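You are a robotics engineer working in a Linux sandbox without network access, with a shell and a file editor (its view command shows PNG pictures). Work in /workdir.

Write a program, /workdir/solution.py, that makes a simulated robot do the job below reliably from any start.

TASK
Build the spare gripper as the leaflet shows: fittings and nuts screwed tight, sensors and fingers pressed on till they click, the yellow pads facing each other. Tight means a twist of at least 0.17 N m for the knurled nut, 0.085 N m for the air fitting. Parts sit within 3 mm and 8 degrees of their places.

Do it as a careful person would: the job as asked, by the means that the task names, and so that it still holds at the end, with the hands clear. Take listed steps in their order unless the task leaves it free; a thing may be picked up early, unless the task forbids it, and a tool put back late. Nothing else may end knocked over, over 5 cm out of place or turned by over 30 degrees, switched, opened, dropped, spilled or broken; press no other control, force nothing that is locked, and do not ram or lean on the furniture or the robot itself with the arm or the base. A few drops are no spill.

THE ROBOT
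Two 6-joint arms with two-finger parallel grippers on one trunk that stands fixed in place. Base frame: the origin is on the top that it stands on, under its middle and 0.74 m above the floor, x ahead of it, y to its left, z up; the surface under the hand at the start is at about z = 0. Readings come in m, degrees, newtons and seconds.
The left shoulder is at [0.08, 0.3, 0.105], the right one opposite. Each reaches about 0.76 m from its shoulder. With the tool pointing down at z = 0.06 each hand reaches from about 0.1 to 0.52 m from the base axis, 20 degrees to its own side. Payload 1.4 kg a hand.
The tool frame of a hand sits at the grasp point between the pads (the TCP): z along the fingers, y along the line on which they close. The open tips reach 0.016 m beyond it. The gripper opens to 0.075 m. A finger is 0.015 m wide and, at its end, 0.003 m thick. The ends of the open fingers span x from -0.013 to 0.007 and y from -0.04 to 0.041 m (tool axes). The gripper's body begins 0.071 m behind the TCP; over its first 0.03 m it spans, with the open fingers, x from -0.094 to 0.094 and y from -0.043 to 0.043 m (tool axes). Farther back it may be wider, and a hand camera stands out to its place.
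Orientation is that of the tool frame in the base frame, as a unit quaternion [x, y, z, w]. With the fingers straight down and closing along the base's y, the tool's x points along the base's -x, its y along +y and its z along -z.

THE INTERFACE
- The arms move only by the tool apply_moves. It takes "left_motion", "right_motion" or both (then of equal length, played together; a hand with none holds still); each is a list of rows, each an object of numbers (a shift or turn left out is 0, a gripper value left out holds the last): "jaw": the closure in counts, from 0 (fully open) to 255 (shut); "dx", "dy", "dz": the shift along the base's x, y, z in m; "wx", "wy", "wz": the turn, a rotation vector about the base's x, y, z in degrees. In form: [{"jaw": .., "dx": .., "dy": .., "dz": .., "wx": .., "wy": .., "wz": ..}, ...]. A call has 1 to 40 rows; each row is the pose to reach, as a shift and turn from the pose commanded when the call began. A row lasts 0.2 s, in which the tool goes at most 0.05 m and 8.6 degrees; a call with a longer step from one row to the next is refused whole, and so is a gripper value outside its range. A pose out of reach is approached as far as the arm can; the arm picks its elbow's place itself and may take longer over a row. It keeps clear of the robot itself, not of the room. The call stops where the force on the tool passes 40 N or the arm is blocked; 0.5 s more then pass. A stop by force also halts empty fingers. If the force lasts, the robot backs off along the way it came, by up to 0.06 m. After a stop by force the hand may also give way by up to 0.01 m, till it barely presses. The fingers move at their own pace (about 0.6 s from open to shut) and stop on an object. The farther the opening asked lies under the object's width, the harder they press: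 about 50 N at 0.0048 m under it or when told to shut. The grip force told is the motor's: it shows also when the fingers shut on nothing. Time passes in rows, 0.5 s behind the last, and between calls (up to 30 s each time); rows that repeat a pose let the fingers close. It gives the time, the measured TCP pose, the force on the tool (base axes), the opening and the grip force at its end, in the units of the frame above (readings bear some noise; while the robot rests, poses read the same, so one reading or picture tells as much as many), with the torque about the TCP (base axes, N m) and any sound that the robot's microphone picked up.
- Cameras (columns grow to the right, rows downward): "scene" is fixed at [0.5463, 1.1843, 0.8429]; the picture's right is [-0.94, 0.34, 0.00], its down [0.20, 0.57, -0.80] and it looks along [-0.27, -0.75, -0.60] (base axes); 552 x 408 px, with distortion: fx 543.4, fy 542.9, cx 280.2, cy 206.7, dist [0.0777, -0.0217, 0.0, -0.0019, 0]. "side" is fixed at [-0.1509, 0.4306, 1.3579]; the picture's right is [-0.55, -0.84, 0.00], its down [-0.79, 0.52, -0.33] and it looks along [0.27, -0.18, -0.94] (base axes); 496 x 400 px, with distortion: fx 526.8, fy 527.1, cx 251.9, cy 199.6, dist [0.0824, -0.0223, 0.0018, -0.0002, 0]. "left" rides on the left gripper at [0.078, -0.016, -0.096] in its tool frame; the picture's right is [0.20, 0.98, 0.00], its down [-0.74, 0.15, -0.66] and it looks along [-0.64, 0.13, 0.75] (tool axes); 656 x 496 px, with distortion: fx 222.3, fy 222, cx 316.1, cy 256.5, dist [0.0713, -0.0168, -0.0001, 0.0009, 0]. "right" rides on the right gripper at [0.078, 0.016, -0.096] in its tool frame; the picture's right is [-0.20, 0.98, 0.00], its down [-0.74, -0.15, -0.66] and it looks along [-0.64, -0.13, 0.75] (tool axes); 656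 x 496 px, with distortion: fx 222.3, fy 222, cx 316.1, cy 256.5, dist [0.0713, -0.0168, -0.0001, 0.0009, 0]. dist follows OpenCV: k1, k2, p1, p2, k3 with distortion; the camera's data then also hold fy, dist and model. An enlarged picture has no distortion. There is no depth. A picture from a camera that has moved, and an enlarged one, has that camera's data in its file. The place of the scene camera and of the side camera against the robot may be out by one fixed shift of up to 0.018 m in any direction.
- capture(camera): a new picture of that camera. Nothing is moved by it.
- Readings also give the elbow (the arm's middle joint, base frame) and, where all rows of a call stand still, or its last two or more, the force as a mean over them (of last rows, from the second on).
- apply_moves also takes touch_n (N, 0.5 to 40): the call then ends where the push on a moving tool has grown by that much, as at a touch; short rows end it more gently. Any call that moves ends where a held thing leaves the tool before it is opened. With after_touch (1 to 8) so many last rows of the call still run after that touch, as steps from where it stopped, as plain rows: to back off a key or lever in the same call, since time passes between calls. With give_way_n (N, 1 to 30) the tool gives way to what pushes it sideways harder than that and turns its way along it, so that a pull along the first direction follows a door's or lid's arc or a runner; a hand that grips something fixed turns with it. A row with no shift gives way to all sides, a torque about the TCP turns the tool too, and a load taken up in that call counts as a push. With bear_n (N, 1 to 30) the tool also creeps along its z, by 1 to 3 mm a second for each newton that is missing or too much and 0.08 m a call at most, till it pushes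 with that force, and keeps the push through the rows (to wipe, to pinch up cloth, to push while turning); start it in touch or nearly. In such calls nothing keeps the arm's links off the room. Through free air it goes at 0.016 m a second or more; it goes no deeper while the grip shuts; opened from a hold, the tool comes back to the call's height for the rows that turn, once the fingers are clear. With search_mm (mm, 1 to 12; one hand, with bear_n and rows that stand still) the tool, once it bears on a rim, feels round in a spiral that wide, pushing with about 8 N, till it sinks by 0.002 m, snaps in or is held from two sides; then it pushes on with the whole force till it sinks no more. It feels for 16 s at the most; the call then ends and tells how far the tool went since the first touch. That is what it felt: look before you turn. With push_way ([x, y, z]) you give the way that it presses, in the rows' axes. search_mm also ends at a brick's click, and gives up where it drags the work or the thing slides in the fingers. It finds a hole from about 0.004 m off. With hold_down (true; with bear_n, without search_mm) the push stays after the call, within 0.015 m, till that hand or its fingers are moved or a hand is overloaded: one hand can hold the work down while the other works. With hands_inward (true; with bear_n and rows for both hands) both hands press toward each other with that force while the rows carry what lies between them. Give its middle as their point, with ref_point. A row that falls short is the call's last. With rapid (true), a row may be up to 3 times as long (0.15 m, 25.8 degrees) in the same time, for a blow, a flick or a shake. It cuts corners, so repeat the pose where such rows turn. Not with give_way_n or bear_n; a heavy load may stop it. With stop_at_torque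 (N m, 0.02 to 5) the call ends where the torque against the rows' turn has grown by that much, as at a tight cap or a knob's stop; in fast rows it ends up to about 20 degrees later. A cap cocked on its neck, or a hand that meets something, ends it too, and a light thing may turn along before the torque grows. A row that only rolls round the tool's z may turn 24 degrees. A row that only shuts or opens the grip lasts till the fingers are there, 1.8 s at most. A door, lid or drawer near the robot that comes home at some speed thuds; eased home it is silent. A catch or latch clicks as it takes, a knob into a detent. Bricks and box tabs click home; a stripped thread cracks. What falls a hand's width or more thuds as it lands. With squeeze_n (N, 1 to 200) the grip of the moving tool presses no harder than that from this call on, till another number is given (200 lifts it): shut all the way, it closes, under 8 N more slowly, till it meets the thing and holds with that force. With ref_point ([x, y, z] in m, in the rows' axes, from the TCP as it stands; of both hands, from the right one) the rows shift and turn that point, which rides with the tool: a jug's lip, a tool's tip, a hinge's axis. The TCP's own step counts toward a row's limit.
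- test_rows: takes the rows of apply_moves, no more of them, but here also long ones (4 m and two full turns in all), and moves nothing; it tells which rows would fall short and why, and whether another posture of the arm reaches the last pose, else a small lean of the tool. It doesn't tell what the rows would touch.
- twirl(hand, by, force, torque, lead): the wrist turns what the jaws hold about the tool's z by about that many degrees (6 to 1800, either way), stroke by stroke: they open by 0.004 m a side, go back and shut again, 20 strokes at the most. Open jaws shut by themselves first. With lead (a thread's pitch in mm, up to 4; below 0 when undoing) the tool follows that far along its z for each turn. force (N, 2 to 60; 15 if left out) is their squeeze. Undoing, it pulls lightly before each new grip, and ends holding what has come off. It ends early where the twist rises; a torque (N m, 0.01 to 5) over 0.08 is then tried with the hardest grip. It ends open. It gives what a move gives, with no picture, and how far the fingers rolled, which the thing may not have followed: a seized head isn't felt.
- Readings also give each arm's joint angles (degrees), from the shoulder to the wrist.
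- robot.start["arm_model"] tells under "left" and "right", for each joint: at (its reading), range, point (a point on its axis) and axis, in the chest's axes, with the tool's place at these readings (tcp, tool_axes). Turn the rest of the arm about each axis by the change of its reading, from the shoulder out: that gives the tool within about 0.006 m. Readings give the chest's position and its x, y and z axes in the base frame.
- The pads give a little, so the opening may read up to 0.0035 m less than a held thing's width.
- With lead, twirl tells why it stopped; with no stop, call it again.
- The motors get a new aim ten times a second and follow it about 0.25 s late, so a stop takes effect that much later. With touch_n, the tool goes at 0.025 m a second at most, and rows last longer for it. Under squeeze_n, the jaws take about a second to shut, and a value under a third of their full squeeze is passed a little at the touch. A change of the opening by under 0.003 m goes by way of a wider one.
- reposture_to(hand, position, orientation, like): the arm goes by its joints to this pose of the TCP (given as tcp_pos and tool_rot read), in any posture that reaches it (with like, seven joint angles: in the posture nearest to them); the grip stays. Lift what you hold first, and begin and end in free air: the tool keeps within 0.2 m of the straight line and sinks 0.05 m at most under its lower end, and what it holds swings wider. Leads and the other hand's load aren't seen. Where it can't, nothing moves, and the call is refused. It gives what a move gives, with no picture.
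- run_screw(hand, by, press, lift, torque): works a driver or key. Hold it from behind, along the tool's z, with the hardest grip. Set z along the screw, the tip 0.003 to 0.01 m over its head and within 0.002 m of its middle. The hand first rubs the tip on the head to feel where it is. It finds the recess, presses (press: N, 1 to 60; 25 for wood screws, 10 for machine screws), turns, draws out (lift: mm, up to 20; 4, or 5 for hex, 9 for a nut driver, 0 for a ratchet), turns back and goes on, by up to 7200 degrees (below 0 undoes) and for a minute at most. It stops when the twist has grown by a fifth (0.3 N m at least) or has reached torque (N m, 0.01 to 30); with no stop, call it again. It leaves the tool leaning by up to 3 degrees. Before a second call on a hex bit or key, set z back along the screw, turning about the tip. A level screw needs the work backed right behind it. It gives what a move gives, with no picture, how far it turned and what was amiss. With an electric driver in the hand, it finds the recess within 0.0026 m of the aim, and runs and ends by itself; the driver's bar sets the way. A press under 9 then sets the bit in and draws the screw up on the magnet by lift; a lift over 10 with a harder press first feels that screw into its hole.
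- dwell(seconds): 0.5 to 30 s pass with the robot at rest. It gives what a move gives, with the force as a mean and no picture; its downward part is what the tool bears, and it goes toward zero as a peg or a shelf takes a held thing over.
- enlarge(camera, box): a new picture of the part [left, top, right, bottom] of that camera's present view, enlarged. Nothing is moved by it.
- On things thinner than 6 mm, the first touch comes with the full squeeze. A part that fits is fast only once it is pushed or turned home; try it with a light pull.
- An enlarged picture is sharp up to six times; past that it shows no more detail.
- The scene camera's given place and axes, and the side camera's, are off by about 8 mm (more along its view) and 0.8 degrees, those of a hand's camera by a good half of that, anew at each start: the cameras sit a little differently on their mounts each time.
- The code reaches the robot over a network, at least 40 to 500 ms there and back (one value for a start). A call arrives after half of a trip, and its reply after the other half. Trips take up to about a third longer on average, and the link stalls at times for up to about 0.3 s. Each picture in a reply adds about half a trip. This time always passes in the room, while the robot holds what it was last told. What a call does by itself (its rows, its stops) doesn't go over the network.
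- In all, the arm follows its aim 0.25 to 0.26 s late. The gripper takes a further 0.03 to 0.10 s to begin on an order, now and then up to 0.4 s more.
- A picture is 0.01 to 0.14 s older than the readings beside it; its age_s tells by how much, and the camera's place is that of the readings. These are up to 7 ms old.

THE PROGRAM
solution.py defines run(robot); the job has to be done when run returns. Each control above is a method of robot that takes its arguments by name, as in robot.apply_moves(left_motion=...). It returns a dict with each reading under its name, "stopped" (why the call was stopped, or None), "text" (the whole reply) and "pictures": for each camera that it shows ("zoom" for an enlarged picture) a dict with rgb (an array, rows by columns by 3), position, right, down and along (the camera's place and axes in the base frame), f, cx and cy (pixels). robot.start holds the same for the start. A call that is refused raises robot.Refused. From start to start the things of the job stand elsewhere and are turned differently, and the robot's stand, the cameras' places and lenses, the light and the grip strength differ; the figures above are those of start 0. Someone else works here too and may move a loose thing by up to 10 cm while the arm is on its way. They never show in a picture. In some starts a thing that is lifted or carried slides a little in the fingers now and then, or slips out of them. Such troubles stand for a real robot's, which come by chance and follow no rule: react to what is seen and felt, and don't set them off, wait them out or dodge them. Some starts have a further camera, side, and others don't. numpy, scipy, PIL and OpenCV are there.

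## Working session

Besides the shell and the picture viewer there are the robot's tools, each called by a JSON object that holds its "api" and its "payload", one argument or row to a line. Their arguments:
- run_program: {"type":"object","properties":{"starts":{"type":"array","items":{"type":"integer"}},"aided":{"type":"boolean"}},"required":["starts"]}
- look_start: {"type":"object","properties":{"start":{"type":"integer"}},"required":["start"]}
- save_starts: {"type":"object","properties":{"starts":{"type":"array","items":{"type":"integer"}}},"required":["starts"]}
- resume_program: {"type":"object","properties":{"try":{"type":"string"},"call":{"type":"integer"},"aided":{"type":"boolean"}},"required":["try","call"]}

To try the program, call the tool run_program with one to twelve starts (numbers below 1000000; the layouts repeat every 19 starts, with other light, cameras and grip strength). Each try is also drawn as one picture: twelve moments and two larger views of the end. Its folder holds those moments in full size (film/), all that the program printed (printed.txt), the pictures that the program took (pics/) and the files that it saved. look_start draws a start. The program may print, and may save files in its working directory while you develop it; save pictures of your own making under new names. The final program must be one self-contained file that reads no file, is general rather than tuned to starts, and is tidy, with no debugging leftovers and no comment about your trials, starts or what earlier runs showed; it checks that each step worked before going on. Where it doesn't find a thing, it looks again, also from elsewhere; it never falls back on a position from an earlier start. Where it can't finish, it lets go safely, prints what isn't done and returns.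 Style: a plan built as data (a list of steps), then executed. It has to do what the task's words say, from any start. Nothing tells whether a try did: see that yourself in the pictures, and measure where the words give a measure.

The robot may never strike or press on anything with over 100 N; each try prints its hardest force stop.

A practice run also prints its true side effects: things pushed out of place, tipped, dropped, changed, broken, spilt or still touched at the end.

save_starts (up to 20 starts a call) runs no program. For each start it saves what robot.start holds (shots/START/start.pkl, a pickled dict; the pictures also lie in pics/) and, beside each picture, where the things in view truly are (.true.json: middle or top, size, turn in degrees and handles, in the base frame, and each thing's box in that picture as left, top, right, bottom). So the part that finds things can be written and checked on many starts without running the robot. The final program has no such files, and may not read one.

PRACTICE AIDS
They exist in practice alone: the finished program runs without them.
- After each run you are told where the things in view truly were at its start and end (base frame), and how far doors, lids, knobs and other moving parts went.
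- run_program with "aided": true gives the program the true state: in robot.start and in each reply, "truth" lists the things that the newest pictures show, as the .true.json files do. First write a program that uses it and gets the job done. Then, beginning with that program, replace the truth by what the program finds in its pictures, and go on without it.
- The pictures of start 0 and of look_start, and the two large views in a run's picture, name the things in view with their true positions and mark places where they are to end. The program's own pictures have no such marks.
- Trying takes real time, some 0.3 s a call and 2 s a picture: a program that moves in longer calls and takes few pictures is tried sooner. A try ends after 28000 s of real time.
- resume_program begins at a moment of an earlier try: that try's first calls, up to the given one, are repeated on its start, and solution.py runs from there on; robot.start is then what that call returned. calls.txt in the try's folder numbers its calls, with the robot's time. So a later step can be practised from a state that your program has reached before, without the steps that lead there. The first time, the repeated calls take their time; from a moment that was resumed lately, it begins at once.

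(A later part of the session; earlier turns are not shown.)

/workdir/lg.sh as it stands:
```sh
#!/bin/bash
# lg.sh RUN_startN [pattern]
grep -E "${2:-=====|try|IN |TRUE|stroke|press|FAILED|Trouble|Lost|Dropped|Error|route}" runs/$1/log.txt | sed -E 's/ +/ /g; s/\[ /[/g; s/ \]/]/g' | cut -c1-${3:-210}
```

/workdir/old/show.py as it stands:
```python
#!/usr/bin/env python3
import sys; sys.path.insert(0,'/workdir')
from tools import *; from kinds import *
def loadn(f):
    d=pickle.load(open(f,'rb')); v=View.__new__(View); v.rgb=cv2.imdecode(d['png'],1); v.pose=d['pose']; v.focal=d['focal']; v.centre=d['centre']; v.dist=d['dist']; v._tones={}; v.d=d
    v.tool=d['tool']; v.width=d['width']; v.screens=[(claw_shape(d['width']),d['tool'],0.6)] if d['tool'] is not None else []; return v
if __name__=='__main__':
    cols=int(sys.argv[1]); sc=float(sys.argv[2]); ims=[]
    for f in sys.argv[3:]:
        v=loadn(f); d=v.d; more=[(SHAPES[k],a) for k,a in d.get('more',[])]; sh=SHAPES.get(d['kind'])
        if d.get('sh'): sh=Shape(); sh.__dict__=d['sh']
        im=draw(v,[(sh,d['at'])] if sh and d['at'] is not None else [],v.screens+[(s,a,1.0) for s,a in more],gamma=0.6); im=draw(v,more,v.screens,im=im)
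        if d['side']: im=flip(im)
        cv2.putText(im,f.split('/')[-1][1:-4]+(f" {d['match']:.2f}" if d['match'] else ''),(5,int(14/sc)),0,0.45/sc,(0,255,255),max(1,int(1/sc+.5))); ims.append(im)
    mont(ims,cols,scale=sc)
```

```bash
cd /workdir && cat kinds.py sight.py
```

```text
from sight import *


class Kind:
    """A kind of part: its looks, how many there are and how it may rest.

    period is the turn after which it looks the same (0: round); bases are the heights of its frame when upright;
    falls are the turns by which it can tip over.
    """

    def __init__(self, name, count, shape, coat, period, bases=(0.0,), falls=()):
        self.name, self.count, self.shape, self.period = name, count, shape, period
        self.middle = (shape.corners().min(0) + shape.corners().max(0)) / 2
        self.reach = np.linalg.norm(shape.corners() - self.middle, axis=1).max()
        self.stances = [Stance(shape, coat, pose(Z * base), period if period > 60 else 0) for base in bases]
        for fall in falls:
            tipped = pose(rot=turn(fall)) @ pose(-self.middle)
            rest = pose(-Z * carry(tipped, shape.corners())[:, 2].min()) @ tipped
            self.stances.append(Stance(shape, coat, rest, 0 if rest[2, 2] < -0.9 else 360))

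    def spin(self, at, like):
        """The turn about the part's own axis that changes nothing of its looks and brings a pose nearest to another."""
        angle = yaw_of(inv(at) @ like)
        return flat(0, 0, 0, angle - (wrap(angle, self.period) if self.period else 0))


KINDS = {kind.name: kind for kind in (
    Kind("housing", 1, housing_shape(), "grey", 360, [TOP]),
    Kind("cover", 1, cover_shape(), "orange", 180, [12.0, 0.0]),
    Kind("holder", 1, holder_shape(), "grey", 180),
    Kind("sensor", 2, sensor_shape(), "yellow", 0, falls=[90 * Y]),
    Kind("fitting", 2, fitting_shape(), "blue", 60, falls=[90 * X]),
    Kind("nut", 2, nut_shape(), "brass", 0, falls=[90 * Y, 180 * Y]),
    Kind("pinion", 1, pinion_shape(), "brass", 0, falls=[90 * Y]),
    Kind("finger", 2, finger_shape(), "black", 360, falls=[90 * Y, -90 * Y, 90 * X, -90 * X]),
    Kind("rack", 2, rack_shape(), "steel", 360, falls=[90 * X, -90 * X]),
    Kind("dowel", 2, dowel_shape(), "steel", 0, falls=[90 * Y]))}
REST = Kind("cover rest", 1, rest_shape(), "grey", 180)


class Calibration:
    """Kalman filter over both arms' errors and the places of the parts.

    For each arm: joint offsets (6), the stand's shift and lean (6), the camera's seat (6) and the tool's length.
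    """
    ARM = 19

    def __init__(self):
        self.state = np.tile(np.r_[0, 0.75, 0.1, 0, 0, 0, 2, 0, -4, 0, -0.9, 0, np.zeros(6), -2.5], 2)
        arm = np.r_[0.3, 0.35, 0.25, 2.3, 1.1, 2.5, 1.2, 2, 1.3, 0.2, 0.4, 0.2, 6, 6, 6, 0.5, 0.5, 0.5, 1.3]
        self.spread = np.diag(np.tile(arm, 2) ** 2)

    def add(self, count):
        """Room for so many more numbers; gives their indices."""
        self.state, self.spread = np.pad(self.state, (0, count)), np.pad(self.spread, (0, count))
        return np.arange(len(self.state) - count, len(self.state))

    def reset(self, indices, values, spread):
        self.state[indices] = values
        self.spread[indices, :] = self.spread[:, indices] = 0
        self.loosen(indices, spread)

    def loosen(self, indices, spread):
        self.spread[indices, indices] += np.asarray(spread, float) ** 2

    def update(self, misfit, noise, indices, gate=np.inf):
        """Takes in a measurement unless it is too surprising; misfit(state) is how far a state is from explaining it."""
        state, nudges = self.state, 0.01 * np.eye(len(self.state))[indices]
        slopes = np.zeros((len(noise), len(state)))
        for _ in range(2):
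            base = misfit(state)
            slopes[:, indices] = np.array([misfit(state + step) - base for step in nudges]).T / 0.01
            news = base + slopes @ (self.state - state)
            total = slopes @ self.spread @ slopes.T + noise
            gain = self.spread @ slopes.T @ np.linalg.inv(total)
            state = self.state - gain @ news
        if news @ np.linalg.solve(total, news) > gate:
            return False
        self.state, self.spread = state, self.spread - gain @ total @ gain.T
        return True


class Part:
    """One part. While it rests on the table, its place and turn are in the calibration."""

    def __init__(self, kind, calibration, worth=1.0):
        self.kind, self.calibration, self.worth = kind, calibration, worth
        self.slot, self.stance = calibration.add(3), None

    @property
    def shape(self):
        return self.kind.shape

    def put(self, at, stance, spread=(40, 40, 20)):
        place = at @ inv(stance.rest)
        self.stance = stance
        self.calibration.reset(self.slot, (place[0, 3], place[1, 3], yaw_of(place)), spread)

    def pose(self, state):
        x, y, yaw = state[self.slot]
        return flat(x, y, 0, yaw) @ self.stance.rest

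    @property
    def at(self):
        return self.pose(self.calibration.state)

    @property
    def middle(self):
        return carry(self.at, self.kind.middle)

    def learn(self, sighting, gate=30):
        """Takes a sighting of this part into the calibration; tells whether it fitted in."""
        view = sighting.view.hand.place(sighting.view)
        seen = view.pose @ sighting.relative
        relative = sighting.relative @ self.kind.spin(seen, self.at)
        ray, large = seen[:3, 3] - view.pose[:3, 3], self.stance.size > 100
        noise = 9 * sighting.noise + np.diag([0.6, 0.6, 0.45] + ([0.25, 0.25, 0.2] if large else [9, 9, 1])) ** 2
        noise[:3, :3] += np.outer(ray, ray) * (0.002 if large else 0.025) ** 2
        fitted = self.calibration.update(
            lambda state: gap(view.corrector(state) @ view.hand.mount(state) @ relative, self.pose(state)),
            noise, np.r_[view.hand.share, self.slot], gate)
        view.hand.place(view)
        return fitted


def neighbours(kind, at, parts):
    """The other parts near a part at a pose, as screens that may hide something of it."""
    return [(part.shape, part.at, 0.5) for part in parts
            if 0 < np.linalg.norm(part.middle - carry(at, kind.middle)) < part.kind.reach + kind.reach + 30]


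class Candidate:
    """A guess at a resting part, judged in every view that shows it."""

    def __init__(self, kind, stance, at, views, others):
        self.kind, self.stance, self.at, self.screens = kind, stance, at, neighbours(kind, at, others)
        shown = [(view, *likeness(view, kind.shape, at, self.screens)) for view in views
                 if view.inside(view.project(self.middle), -40) and 0 < view.scale(self.middle) / view.focal[0] * 520 > 1]
        self.views = [view for view, _, seen in shown if seen > 0.3]
        self.worth = self.mean([(view, like, seen) for view, like, seen in shown if seen > 0.3])

    @property
    def middle(self):
        return carry(self.at, self.kind.middle)

    def mean(self, scores):
        """The mean of the views' scores; a view counts by its size, and for less if it disagrees."""
        weights = [seen ** 2 * min(view.scale(self.middle), 2.0) * (0.5 + score) for view, score, seen in scores]
        return (np.dot(weights, [score for _, score, _ in scores]) + 0.06) / (sum(weights) + 0.2)

    def judge(self, slack=1.0):
        """Fits the edges in each view; slack widens the play that the cameras' poses are given."""
        tilt = slack * 0.5 if self.stance.upright else 4.0
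        spread, self.sightings = (4 * slack, 4 * slack, 1.5 * slack, tilt, tilt, 10), []
        merit, step = lambda sighting: sighting.worth * sighting.seen, self.stance.step
        first = [seek(view, self.kind.shape, self.at, spread, 2 * step + 4, self.screens) for view in self.views]
        self.at = max(first, key=merit).at
        for own in first:
            shared = Sighting(own.view, self.kind.shape, self.at, spread, step, self.screens)
            near = np.abs(gap(own.at @ self.kind.spin(own.at, self.at), self.at)).max() < 7
            self.sightings.append(max(own, shared, key=merit) if near else shared)
        self.sightings.sort(key=merit, reverse=True)
        self.worth = self.mean([(s.view, s.worth, s.seen) for s in self.sightings])
        return self

    def clashes(self, part):
        return part.kind is not REST and min(part.shape.distance(carry(inv(part.at), self.middle[None]))[0],
                                             self.kind.shape.distance(carry(inv(self.at), part.middle[None]))[0]) < 3


def spot(kind, stances, views, area, others, most, slack=1.0):
    """The likeliest candidates for a kind of part where none of the other parts is, the best first."""
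    spots = []
    for stance in stances:
        for score, poses in stance.sweep(views, area, others, 4 * kind.count + 12 * (stance.size < 15)):
            guesses = sorted((Candidate(kind, stance, at, views, others) for at in poses), key=lambda c: -c.worth)
            if guesses[0].worth > 0.2 and not any(map(guesses[0].clashes, others)):
                spots.append((score + guesses[0].worth, [c for c in guesses[:2] if c.views and c.worth > 0.8 * guesses[0].worth]))
    spots.sort(key=lambda pair: -pair[0])
    return sorted((c.judge(slack) for _, guesses in spots[:most] for c in guesses), key=lambda c: -c.worth)
from shapes import *

# Log colour against the table's (green, red over green, blue over green), and the spread of each.
PAINTS = {"table": ((-0.03, 0, 0), (0.13, 0.035, 0.035)), "shade": ((-0.3, 0, 0), (0.3, 0.035, 0.035)),
          "grey": ((-0.1, 0.13, -0.12), (0.45, 0.04, 0.04)), "slate": ((-0.85, 0.12, -0.08), (0.3, 0.04, 0.04)),
          "mirror": ((-0.3, 0.03, -0.04), (0.5, 0.08, 0.07)), "black": ((-2.8, 0.1, -0.07), (0.7, 0.2, 0.2)),
          "orange": ((-0.55, 1.02, -1.7), (0.4, 0.12, 0.5)), "yellow": ((0.1, 0.24, -2.3), (0.45, 0.08, 0.7)),
          "brass": ((-0.65, 0.37, -1.2), (0.65, 0.09, 0.42)), "blue": ((0, -0.27, 0.3), (0.35, 0.1, 0.08)),
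          "coal": ((-1.5, 0.08, -0.06), (0.35, 0.07, 0.07))}
COATS = {"bare": ("table", "shade"), "grey": ("grey", "slate"), "slate": ("slate", "coal"),
         "black": ("black", "coal", "slate"), **{name: (name,) for name in ("orange", "yellow", "brass", "blue")}}


def chroma(rgb):
    tones = np.log(cv2.GaussianBlur(rgb.astype(np.float32), (0, 0), 1.0) + 4)
    return tones - tones[..., 1:2] * np.float32((1, 0, 1))


def pixel_grid(view, step):
    return np.mgrid[step // 2:view.rgb.shape[0]:step, step // 2:view.rgb.shape[1]:step][::-1].reshape(2, -1).T


def silhouette(view, shape, at, canvas=None, values=None):
    """Draws the solids of a shape, the nearest last, each with its paint's value. Steel mirrors but on its top."""
    canvas = np.zeros(view.rgb.shape[:2], np.uint8) if canvas is None else canvas
    solids = [(carry(at, corners), coat) for corners, _, coat in shape.solids]
    for corners, coat in sorted(solids, key=lambda solid: -np.linalg.norm(solid[0].mean(0) - view.pose[:3, 3])):
        if ((corners - view.pose[:3, 3]) @ view.pose[:3, 2]).min() > 5:
            pixels = (view.project(corners) * 8).round().astype(np.int32)
            if values and coat == "steel":
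                cv2.fillConvexPoly(canvas, cv2.convexHull(pixels), values["chrome"], shift=3)
                pixels = pixels[corners[:, 2] > corners[:, 2].max() - min(3.0, 0.5 * np.ptp(corners[:, 2]))]
            cv2.fillConvexPoly(canvas, cv2.convexHull(pixels), values[coat] if values else 1, shift=3)
    return canvas


def grown(mask, radius):
    size = 2 * int(max(radius, 1)) + 1
    return cv2.dilate(mask.astype(np.uint8), cv2.getStructuringElement(cv2.MORPH_ELLIPSE, (size, size))) > 0


def table_colour(views):
    """The commonest colour of the table in front of the robot, as one camera renders it."""
    tones = []
    for view in views:
        pixels = pixel_grid(view, 8)
        x, y, _ = view.hit(pixels).T
        tones.append(chroma(view.rgb)[tuple(pixels[(x > 60) & (x < 400) & (np.abs(y) < 400)].T[::-1])])
    tones = np.vstack(tones)
    mode = np.median(tones, 0)
    for width in (0.15, 0.08, 0.05, 0.03, 0.03):
        mode = np.average(tones, 0, np.exp(-0.5 * (((tones - mode) / (width, 0.5, width)) ** 2).sum(1)))
    return mode


class Paints:
    """For each pixel of a view, how likely it shows each paint."""

    def __init__(self, view, table):
        red, green, blue = cv2.split((chroma(view.rgb) - table).astype(np.float32))
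        self.free = ~grown(silhouette(view, *view.screens[0][:2]), 4) if view.screens else np.ones(red.shape, bool)
        weight = np.exp(-0.5 * (red ** 2 + blue ** 2) / 0.04 ** 2 - 0.5 * (green / 0.6) ** 2) * self.free
        smooth = lambda image: cv2.blur(cv2.blur(image.astype(np.float32), (41, 41)), (41, 41))
        green = green - smooth(weight * green) / (smooth(weight) + 0.01)
        odds = {name: np.exp(-0.5 * sum(((tone - m) / s) ** 2 for tone, m, s in zip((green, red, blue), mean, spread)))
                / np.prod(spread) ** 0.8 for name, (mean, spread) in PAINTS.items()}
        total = sum(odds.values()) + 0.1
        self.shares = {coat: (255 * sum(odds[name] for name in names) / total).astype(np.uint8) for coat, names in COATS.items()}
        self.shares["steel"] = self.shares["grey"]

    def share(self, coat, window=np.s_[:]):
        return self.shares[coat][window].astype(np.float32) / 255


def likeness(view, shape, at, screens=()):
    """How well a shape's paints fill its outline, with bare table around (0 to 1), and how much of it is in view."""
    corners, eye = carry(at, shape.corners()), view.pose[:3, 3]
    if ((corners - eye) @ view.pose[:3, 2]).min() < 30:
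        return 0.0, 0.0
    coats = {coat: i + 1 for i, coat in enumerate(sorted({coat for _, _, coat in shape.solids} | {"chrome"}))}
    margin, pixels = int(np.clip(4 * view.scale(at[:3, 3]), 4, 18)), view.project(corners)
    low, high = pixels.min(0) - margin, pixels.max(0) + margin
    (left, top), (right, bottom) = np.clip([low, high + 1], 0, view.rgb.shape[1::-1]).astype(int)
    if min(right - left, bottom - top) < margin:
        return 0.0, 0.0
    window = np.s_[top:bottom, left:right]
    labels, free = silhouette(view, shape, at, values=coats)[window], view.paints.free[window]
    rim = grown(labels, margin) & ~grown(labels, margin / 2)
    for other, where, _ in screens:
        outside = ~grown(silhouette(view, other, where)[window], 2)
        rim &= outside
        if other.hides(carry(inv(where), eye), carry(inv(where), corners)).any():
            free = free & outside
    owns = {coat: (labels == label) & free for coat, label in coats.items() if coat != "chrome"}
    fills = [(view.paints.share(coat, window)[own].mean(), own.sum() ** 0.7) for coat, own in owns.items() if own.any()]
    if not fills:
        return 0.0, 0.0
    shares, weights = np.array(fills).T
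    around = (view.paints.share("bare", window)[rim & free].sum() + 10) / ((rim & free).sum() + 20)
    seen = free[labels > 0].mean() * min(labels.size / np.prod(high - low), 1)
    return np.exp(np.average(np.log(shares + 0.03), weights=weights)) * (0.25 + 0.75 * around), seen


def overlay(views, coat, others, grid, size, levels):
    """For some levels, maps of a paint outside the other parts: its mean share in the views, and the share they agree on.

    grid takes a map's cells to x and y.
    """
    totals = np.zeros((len(levels), size[1], size[0], 3), np.float32)
    columns, rows = (np.arange(count, dtype=np.float32) for count in size)
    for view in views:
        known = np.zeros(view.rgb.shape[:2], np.uint8)
        for part in others:
            silhouette(view, part.shape, part.at, known)
        free = (view.paints.free & ~grown(known, 2)).astype(np.float32)
        share = cv2.blur(view.paints.share(coat), (2, 2))
        key = cv2.merge([share * free, np.log(share + 0.02) * free, free])
        camera = np.c_[np.r_[np.diag(view.focal), [[0, 0]]], np.r_[view.centre, 1]] @ inv(view.pose)[:3]
        for total, level in zip(totals, levels):
            warp = np.c_[camera[:, :2], camera[:, 3] + camera[:, 2] * level] @ grid
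            depth = np.add.outer(rows * np.float32(warp[2, 1]), columns * np.float32(warp[2, 0])) + np.float32(warp[2, 2])
            weight = np.where((depth > 60) & (depth < 520), 250 / depth.clip(60), 0)
            total += cv2.warpPerspective(key, warp, size, flags=cv2.INTER_LINEAR | cv2.WARP_INVERSE_MAP) * weight[..., None]
    shares, logs, weights = np.moveaxis(totals, -1, 0)
    return [dict(zip(levels, maps)) for maps in ((shares + 0.03) / (weights + 0.2), np.exp((logs - 0.2) / (weights + 0.2)))]


class Stance:
    """One way in which a kind of part rests on the table, with probe points in and around its main paint."""

    def __init__(self, shape, coat, rest, period):
        self.shape, self.coat, self.rest = shape, coat, rest
        self.upright = rest[2, 2] > 0.9
        corners = carry(rest, np.vstack([points for points, _, paint in shape.solids if paint == coat]))
        self.size = np.ptp(corners, axis=0)[:2].max()
        self.step = max(2.0, self.size / 28)
        self.yaws = np.arange(0, period, 6.0 if self.size > 100 else 10.0 if self.size > 50 else 15.0) if period else Z[:1]
        low, high, margin = corners.min(0), corners.max(0), max(1.5 * self.step, 3.5)
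        cloud = np.random.default_rng(0).uniform(low - 2 * margin, high + 2 * margin, (20000, 3))
        cloud[:, 2] = high[2] - 0.8 - 5 * np.floor((high[2] - cloud[:, 2]) / 5)
        local = carry(inv(rest), cloud)
        inner = cloud[(shape.distance(local, coat) < -0.5) & (shape.distance(local + 10 * rest[2, :3]) > 0)]
        levels, counts = np.unique(inner[:, 2], return_counts=True)
        self.levels, count = levels[np.argsort(-counts)[:3]], 15 if self.size > 100 else 8 if self.size > 30 else 4
        around = cloud[np.abs(shape.distance(local) - 1.5 * margin) < 0.5 * margin]
        sector = np.argmax((around - (low + high) / 2) / (high - low + 3 * margin) @ np.array([X, Y, -X, -Y]).T, 1)
        self.probes = [points[np.isin(points[:, 2], self.levels)][:count * (4 if points is inner else 1)]
                       for points in [inner] + [around[sector == k] for k in range(4)]]

    def sweep(self, views, area, others, most):
        """Likely spots in an area (x, x, y, y) by paint alone: for each its score and a few poses."""
        border = int(np.linalg.norm(np.vstack(self.probes)[:, :2], axis=1).max() / self.step) + 1
        width, height = (int((area[i + 1] - area[i]) / self.step) + 1 for i in (0, 2))
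        grid = np.array([[self.step, 0, area[0] - border * self.step], [0, self.step, area[2] - border * self.step], [0, 0, 1]])
        mean, agreed = overlay(views, self.coat, others, grid, (width + 2 * border, height + 2 * border), self.levels)

        def paint(maps, probes, yaw):
            cells = (probes @ turn(Z * yaw).T / self.step).round().astype(int) + border
            return sum(maps[z][y:y + height, x:x + width] for (x, y, _), z in zip(cells, probes[:, 2])) / len(probes)

        scores = np.zeros((len(self.yaws), height, width), np.float32)
        for score, yaw in zip(scores, self.yaws):
            sides = [paint(agreed, probes, yaw) for probes in self.probes[1:]]
            score += paint(mean, self.probes[0], yaw) - 0.15 * sum(sides) - 0.4 * np.max(sides, 0)
        spots, near = [], int((0.5 * self.size + 5) / self.step)
        while len(spots) < most and scores.max() > 0.2:
            _, y, x = np.unravel_index(scores.argmax(), scores.shape)
            top, left = max(y - near, 0), max(x - near, 0)
            local, poses = scores[:, top:y + near, left:x + near], []
            spots.append((local.max(), poses))
            while len(poses) < 6 and local.max() > 0.7 * spots[-1][0]:
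                j, y, x = np.unravel_index(local.argmax(), local.shape)
                poses.append(flat(area[0] + (left + x) * self.step, area[2] + (top + y) * self.step, 0, self.yaws[j]) @ self.rest)
                local[np.abs(wrap(self.yaws - self.yaws[j])) < 25] = 0
            local[:] = 0
        return spots


class Sighting:
    """A shape fitted in a view, starting from a pose; worth (0 to 1) tells how convincing it is."""

    def __init__(self, view, shape, start, spread, reach, screens=()):
        self.view, self.shape, self.screens = view, shape, screens
        self.at, self.match, certainty = fit(view, shape, start, spread, reach, view.screens + list(screens))
        self.noise = np.linalg.inv(certainty - 0.999 * np.diag(1 / np.asarray(spread, float) ** 2))
        self.relative = inv(view.pose) @ self.at

    @cached_property
    def likeness(self):
        return likeness(self.view, self.shape, self.view.pose @ self.relative, self.screens)

    @property
    def seen(self):
        return self.likeness[1]

    @property
    def worth(self):
        return (self.match * self.likeness[0]) ** 0.5


def seek(view, shape, guess, spread, span, screens=(), spins=(0,), by="worth"):
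    """The best sighting of a shape within span mm of a guess."""
    starts = [at for spin in spins
              for at in likely_places(view, shape, guess @ flat(0, 0, 0, spin), span, view.screens + list(screens))]
    return max((Sighting(view, shape, at, spread, span / 8 + 1, screens) for at in starts), key=attrgetter(by))
```

```bash
cd /workdir && ./lg.sh 025_start100 '=====|see|route|travel|TROUBLE|found fit|set down|at grasp|missed' 200 | head -50; echo; ./lg.sh 025_start104 '=====|see|route|travel|TROUBLE|found fit|set down|at grasp|missed' 200 | head -30; echo;  ./lg.sh 025_start108 '=====|see|route|travel|TROUBLE|found fit|set down|at grasp|missed' 200 | head -30
```

```text
[38 51s] found fitting 0 [259.95 -120.04 18.65] -1 0.65 true [0.1 -3.] yaw -3.0 tilt 0
[38 51s] found fitting 0 [300.7 -198.72 18.65] -16 0.63 true [-0.7 -2.3] yaw -138.0 tilt 0
[38 51s] ===== first air fitting cpu 43
[38 51s] travel left 1 11.3 [260.02 -120.04 74.]
[40 86s] see fitting [-0.48 -2.02 -0.06 -0.98 0.1 -1.46] 0.57 0.64
[40 86s] travel left 1 2.0 [259.57 -121.9 74.]
[42 89s] see fitting [0.64 0.27 -0.77 -1.23 -0.31 0.75] 0.62 0.6
[42 89s] route left 8.1 lean 0 None
[45 92s] see fitting [-0.16 0.07 0.24 -0.93 -0.43 -1.27] 0.63 0.43
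[45 92s] at grasp [0.86 -0.17 -1.25 -0.07 -0.08 -1.01] true [0.1 -1.2] yaw -3.0 tilt 0
[49 96s] travel left 2 0.5 [435.23 212.11 90.51]
[148 231s] ===== second air fitting cpu 52
[148 231s] travel left 1 2.3 [225. 320. 165.]
[149 236s] travel right 1 12.8 [300.78 -198.66 74.]
[151 238s] see fitting [-0.42 -0.07 -1.58 0.58 0.4 -0.19] 0.61 0.68
[151 238s] route right 30.1 lean 0 [130. 45. 0.]
[155 242s] see fitting [0.29 -0.77 -0.67 0.58 0.12 -1.22] 0.62 0.66
[155 242s] at grasp [-0.2 -0.3 -1.43 0.08 0.17 -1.11] true [0.2 -2.] yaw -138.0 tilt 0
[159 246s] travel right 1 3.5 [129.92 44.83 55.72]
[163 253s] set down [-0.21 1.1 -1.25 0.21 -0.31 -0.37]
[167 257s] travel right 1 2.0 [127.98 47.95 73.66]
[169 260s] see fitting [-1.14 -1.24 -3.59 -1.42 -1.05 1.02] 0.65 0.68
[169 260s] travel right 1 2.0 [129.07 44.38 74.]
[171 264s] see fitting [2.01 2.15 -2.39 -0.86 -0.1 -1.54] 0.66 0.57
[171 264s] travel right 1 2.0 [128.66 47.37 73.66]
[173 268s] see fitting [-1.85 -0.4 -2.86 -1.42 -0.86 1.95] 0.65 0.68
[173 268s] travel right 1 2.0 [129.07 44.65 74.]
[175 272s] see fitting [2.02 1.53 -2.02 -0.71 -0.1 -1.89] 0.65 0.56
[175 272s] TROUBLE the fitting isn't where it was Traceback (most recent call last): File "solution.py", line 1860, in carry_out return self.mount(step) ~~~~~~~~~~^^^^^^ File "solution.py", line 1831,
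[176 274s] travel right 1 23.9 [153.95 -114.57 147.1]
[178 277s] travel right 1 19.1 [86.25 -38.48 177.09]
[180 279s] travel right 1 9.5 [150.61 -17.07 118.33]
[182 284s] travel right 1 5.6 [100.51 62.61 167.79]
[184 287s] found fitting 0 [130.7 47. 18.65] 15 0.52 true [1.3 -5.] yaw -45.0 tilt 0
[184 287s] travel right 1 2.0 [128.86 48.82 73.66]
[186 296s] see fitting [-1.23 -1.07 -2.47 -0.8 -1.46 0.09] 0.66 0.68
[186 296s] travel right 1 2.0 [129.92 45.61 74.]
[188 299s] see fitting [1.66 0.95 -1.16 -0.65 -0.06 -0.8] 0.64 0.55
[188 299s] travel right 1 2.0 [129.33 47.91 73.66]
[190 303s] see fitting [-2.27 -0.62 -1.65 -1.33 -0.93 1.96] 0.65 0.67
[190 303s] travel right 1 2.0 [129.37 45.21 74.]
[192 307s] see fitting [2.24 1.04 -0.78 -0.85 -0.12 -2.26] 0.64 0.51
[192 307s] TROUBLE the fitting isn't where it was Traceback (most recent call last): File "solution.py", line 1860, in carry_out return self.mount(step) ~~~~~~~~~~^^^^^^ File "solution.py", line 1831,
[193 309s] travel right 1 31.4 [119.74 -140.78 146.53]
[195 312s] travel right 1 42.1 [198.83 51.59 128.9]
[197 314s] travel right 1 35.2 [119.74 -28. 155.45]
[199 316s] travel right 1 27.9 [138.65 85.09 189.58]
[201 320s] travel right 1 27.4 [221.7 -145.31 230.99]
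[203 329s] travel right 1 53.5 [255.23 -48.87 176.66]
[205 331s] travel right 1 53.5 [187.36 -148.02 125.38]

[38 48s] found fitting 0 [287.15 -193.77 18.65] 11 0.64 true [-0.2 -0.2] yaw -111.0 tilt 0
[38 48s] found fitting 0 [370.87 -323.96 18.65] 9 0.62 true [-0.9 1.] yaw 24.0 tilt 0
[38 48s] ===== first air fitting cpu 40
[38 48s] travel right 1 12.3 [371.11 -324.16 74.]
[40 80s] see fitting [-0.69 -0.95 -1.43 -0.23 0.56 15.58] 0.67 0.65
[40 80s] route right 15.8 lean 0 None
[43 83s] see fitting [0.51 1.24 -0.53 0.03 0.21 0.03] 0.66 0.27
[43 83s] TROUBLE the fitting isn't where it was Traceback (most recent call last): File "solution.py", line 1860, in carry_out return self.mount(step) ~~~~~~~~~~^^^^^^ File "solution.py", line 1831, i
[44 85s] travel right 1 6.0 [350.17 -443.7 104.12]
[46 88s] travel right 1 62.2 [259.43 -276.45 120.7]
[48 92s] travel right 1 53.7 [344.32 -327.37 119.81]
[50 96s] travel right 1 70.7 [405.98 -227.5 172.4]
[52 100s] found fitting 0 [371.68 -324.15 18.65] 21 0.53 true [-1.7 1.1] yaw 24.0 tilt 0
[52 100s] travel right 1 12.8 [287.34 -193.79 74.]
[54 106s] see fitting [-0.04 -0.21 -0.19 0.14 0.3 -1.99] 0.65 0.66
[54 106s] route right 15.5 lean 0 None
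[57 109s] see fitting [0.1 -0.4 0.52 0.28 0.23 -0.27] 0.65 0.56
[58 110s] at grasp [0.78 0.24 0.11 -0.1 -0.17 -0.09] true [-0.6 0.4] yaw -111.0 tilt 0
[62 113s] travel right 1 6.5 [310.56 81.34 89.01]
[234 306s] ===== second air fitting cpu 58
[234 306s] TROUBLE the fitting isn't where it was Traceback (most recent call last): File "solution.py", line 1860, in carry_out return self.mount(step) ~~~~~~~~~~^^^^^^ File "solution.py", line 1831,
[235 309s] travel right 1 20.7 [226.69 -373.47 180.52]
[237 314s] travel right 1 31.5 [328.5 -341.63 142.48]
[239 316s] travel right 1 53.7 [251.18 -272.12 109.32]
[241 319s] travel right 1 41.4 [422.81 -313.5 107.51]
[243 324s] travel right 1 23.5 [198.82 -412.67 145.13]
[245 332s] travel right 1 23.7 [345.97 -465.01 161.26]
[247 335s] travel right 1 39.5 [416.71 -367.46 129.47]
[249 338s] travel right 1 82.3 [417.14 -241.6 193.95]
[251 340s] travel right 1 93.0 [328.21 -220.41 150.01]

[38 58s] found fitting 0 [271.8 -108.36 18.65] -20 0.63 true [-1.8 -0.6] yaw 152.0 tilt 0
[38 58s] found fitting 0 [512.11 120.27 18.65] -12 0.49 true [0.9 -1.3] yaw 16.0 tilt 0
[38 58s] ===== first air fitting cpu 53
[38 58s] travel right 1 13.0 [271.86 -108.29 74.]
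[40 91s] see fitting [-0.54 0.11 -1.16 -0.54 0.43 -5.84] 0.65 0.66
[40 91s] route right 4.9 lean 0 None
[44 96s] see fitting [0.57 -0.63 -0. -0.05 0.52 -1.03] 0.66 0.52
[45 98s] at grasp [0.3 -0.18 0.54 0.11 0.08 -0.39] true [-1.5 -0.] yaw 152.0 tilt 0
[49 101s] travel right 1 6.0 [251.07 28.52 88.69]
[115 216s] ===== second air fitting cpu 59
[115 216s] travel right 3 2.0 [508.01 115.27 72.19]
[117 222s] see fitting [2.1 -0.23 -1.22 -0.07 -0.37 -31.39] 0.66 0.52
[117 222s] travel right 1 4.1 [511.07 112.06 71.07]
[119 225s] see fitting [1.79 -0.74 -0.72 0.18 -0.46 0.32] 0.6 0.55
[119 225s] route right 52.5 lean 45 [145. -0. 0.]
[122 229s] see fitting [-0.24 -0.09 0.24 0.34 -0.64 -0.09] 0.64 0.12
[122 229s] TROUBLE the fitting isn't where it was Traceback (most recent call last): File "solution.py", line 1860, in carry_out return self.mount(step) ~~~~~~~~~~^^^^^^ File "solution.py", line 1831,
[123 231s] travel right 1 1.8 [324.8 -39.28 154.29]
[125 235s] travel right 1 21.8 [225. -320. 165.]
[126 240s] travel left 1 24.7 [319.06 188.72 175.8]
[128 244s] travel left 1 70.2 [393.16 127.5 170.68]
[130 247s] travel left 1 70.2 [391.61 209.82 170.13]
[132 250s] travel left 1 21.8 [225. 320. 165.]
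[133 258s] travel right 1 21.9 [394.77 -116.7 109.33]
[135 262s] travel right 1 39.1 [337.26 -50.18 156.17]
[137 264s] travel right 1 50.1 [271.7 44.06 172.68]
[139 269s] travel right 1 21.8 [225. -320. 165.]
[140 273s] travel left 1 22.5 [320.6 141.3 175.72]
[142 275s] travel left 1 58.2 [266.22 271.27 132.11]
[144 278s] travel left 1 60.9 [435.47 200.19 175.18]
```

```bash
cd /workdir && cat show.py && ./lg.sh 025_start101 '=====|see|route|TROUBLE|found fit|set down|at grasp|missed|held' 150 | head -40; ./show.py 4 0.5 runs/025_start104/n0043_see.pkl runs/025_start104/n0057_see.pkl runs/025_start108/n0122_see.pkl runs/025_start100/n0045_see.pkl
```

```text
#!/usr/bin/env python3
import sys; sys.path.insert(0,'/workdir')
from tools import *; from kinds import *
SHAPES={k:v.shape for k,v in KINDS.items()}
def loadn(f):
    d=pickle.load(open(f,'rb')); v=View.__new__(View); v.rgb=cv2.imdecode(d['png'],1); v.pose=d['pose']; v.focal=d['focal']; v.centre=d['centre']; v.dist=d['dist']; v._tones={}; v.d=d
    v.tool=d['tool']; v.width=d['width']; v.screens=[(claw_shape(d['width']),d['tool'],0.6)] if d['tool'] is not None else []; return v
if __name__=='__main__':
    cols=int(sys.argv[1]); sc=float(sys.argv[2]); ims=[]
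    for f in sys.argv[3:]:
        v=loadn(f); d=v.d; more=[(SHAPES[k],a) for k,a in d.get('more',[])]; sh=SHAPES.get(d['kind'])
        if d.get('sh'): sh=Shape(); sh.__dict__=d['sh']
        im=draw(v,[(sh,d['at'])] if sh and d['at'] is not None else [],v.screens+[(s,a,1.0) for s,a in more],gamma=0.6); im=draw(v,more,v.screens,im=im)
        if d['side']: im=flip(im)
        cv2.putText(im,f.split('/')[-1][1:-4]+(f" {d['match']:.2f}" if d['match'] else ''),(5,int(14/sc)),0,0.45/sc,(0,255,255),max(1,int(1/sc+.5))); ims.append(im)
    mont(ims,cols,scale=sc)
[38 49s] found fitting 0 [259.4 -409.3 18.65] -13 0.58 true [-0.4 1.3] yaw 170.0 tilt 0
[38 49s] found fitting 1 [311.63 -522.4 9.01] -62 0.48 true [-0.6 0.4] yaw 111.0 tilt 90
[38 49s] ===== first air fitting cpu 39
[40 81s] see fitting [-0.72 -1.68 -1.12 0.08 0.21 2.64] 0.58 0.66
[40 81s] route right 4.9 lean 0 None
[44 84s] see fitting [0.71 0.49 -0.5 0.11 0.07 0.01] 0.56 0.63
[45 85s] at grasp [-0.18 0.24 0.61 0.09 0.24 -0.09] true [0.2 2.] yaw 170.0 tilt 0
[49 88s] held 0.58 news [-1.65 -0.48 1.49 0.18 0.67 0.46] surprise 2.2 taken [-0.84 -0.19 0.1 0.03 0.52 0.19]
[51 91s] held 0.66 news [-1.78 -0.44 2.34 -0.26 1.6 -0.28] surprise 3.1 taken [-0.68 -0.11 0.12 -0.25 0.8 -0.21]
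[56 94s] held 0.68 news [-1.65 -0.52 1.93 0.07 1.23 0.17] surprise 2.8 taken [-0.67 -0.16 0.12 -0.1 0.8 -0.1]
[113 178s] ===== second air fitting cpu 45
[115 183s] see fitting [-4.43 -4.35 0.56 0.16 0.14 -2.7] 0.04 0.03
[115 183s] TROUBLE the fitting isn't where it was Traceback (most recent call last): File "solution.py", line 1860, in carry_out return self.mount(ste
[124 194s] found fitting 1 [318.15 -449.28 9.01] -77 0.55 true [0.9 2.3] yaw 102.0 tilt 90
[126 202s] see fitting [-0.5 -1.12 -0.55 -1.02 -0.58 -0.28] 0.52 0.65
[126 202s] route right 81.5 lean 90 [175. 78.65 9.01]
[129 205s] see fitting [0.03 -0.68 -0.2 -0.16 -0.38 -0.29] 0.58 0.55
[130 206s] at grasp [0.05 -0.6 0.3 -0.13 -0.3 -0.13] true [1.6 3.7] yaw 102.0 tilt 90
[134 209s] held 0.5 news [0.23 -0.39 1.41 0.93 0.8 0.24] surprise 2.8 taken [1.14 -0.12 0.28 0.37 0.63 0.08]
[136 215s] held 0.51 news [-0.35 -0.42 1.88 -1.13 0.25 0.01] surprise 3.8 taken [0.95 -0.2 0.32 -0.63 0.2 0.04]
[139 218s] set down [0.77 1.62 0.29 0.46 -0.3 0.28]
[145 225s] see fitting [2.34 1.24 -0.03 0.82 -0.36 0.83] 0.53 0.29
[145 225s] TROUBLE the fitting isn't where it was Traceback (most recent call last): File "solution.py", line 1860, in carry_out return self.mount(ste
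```

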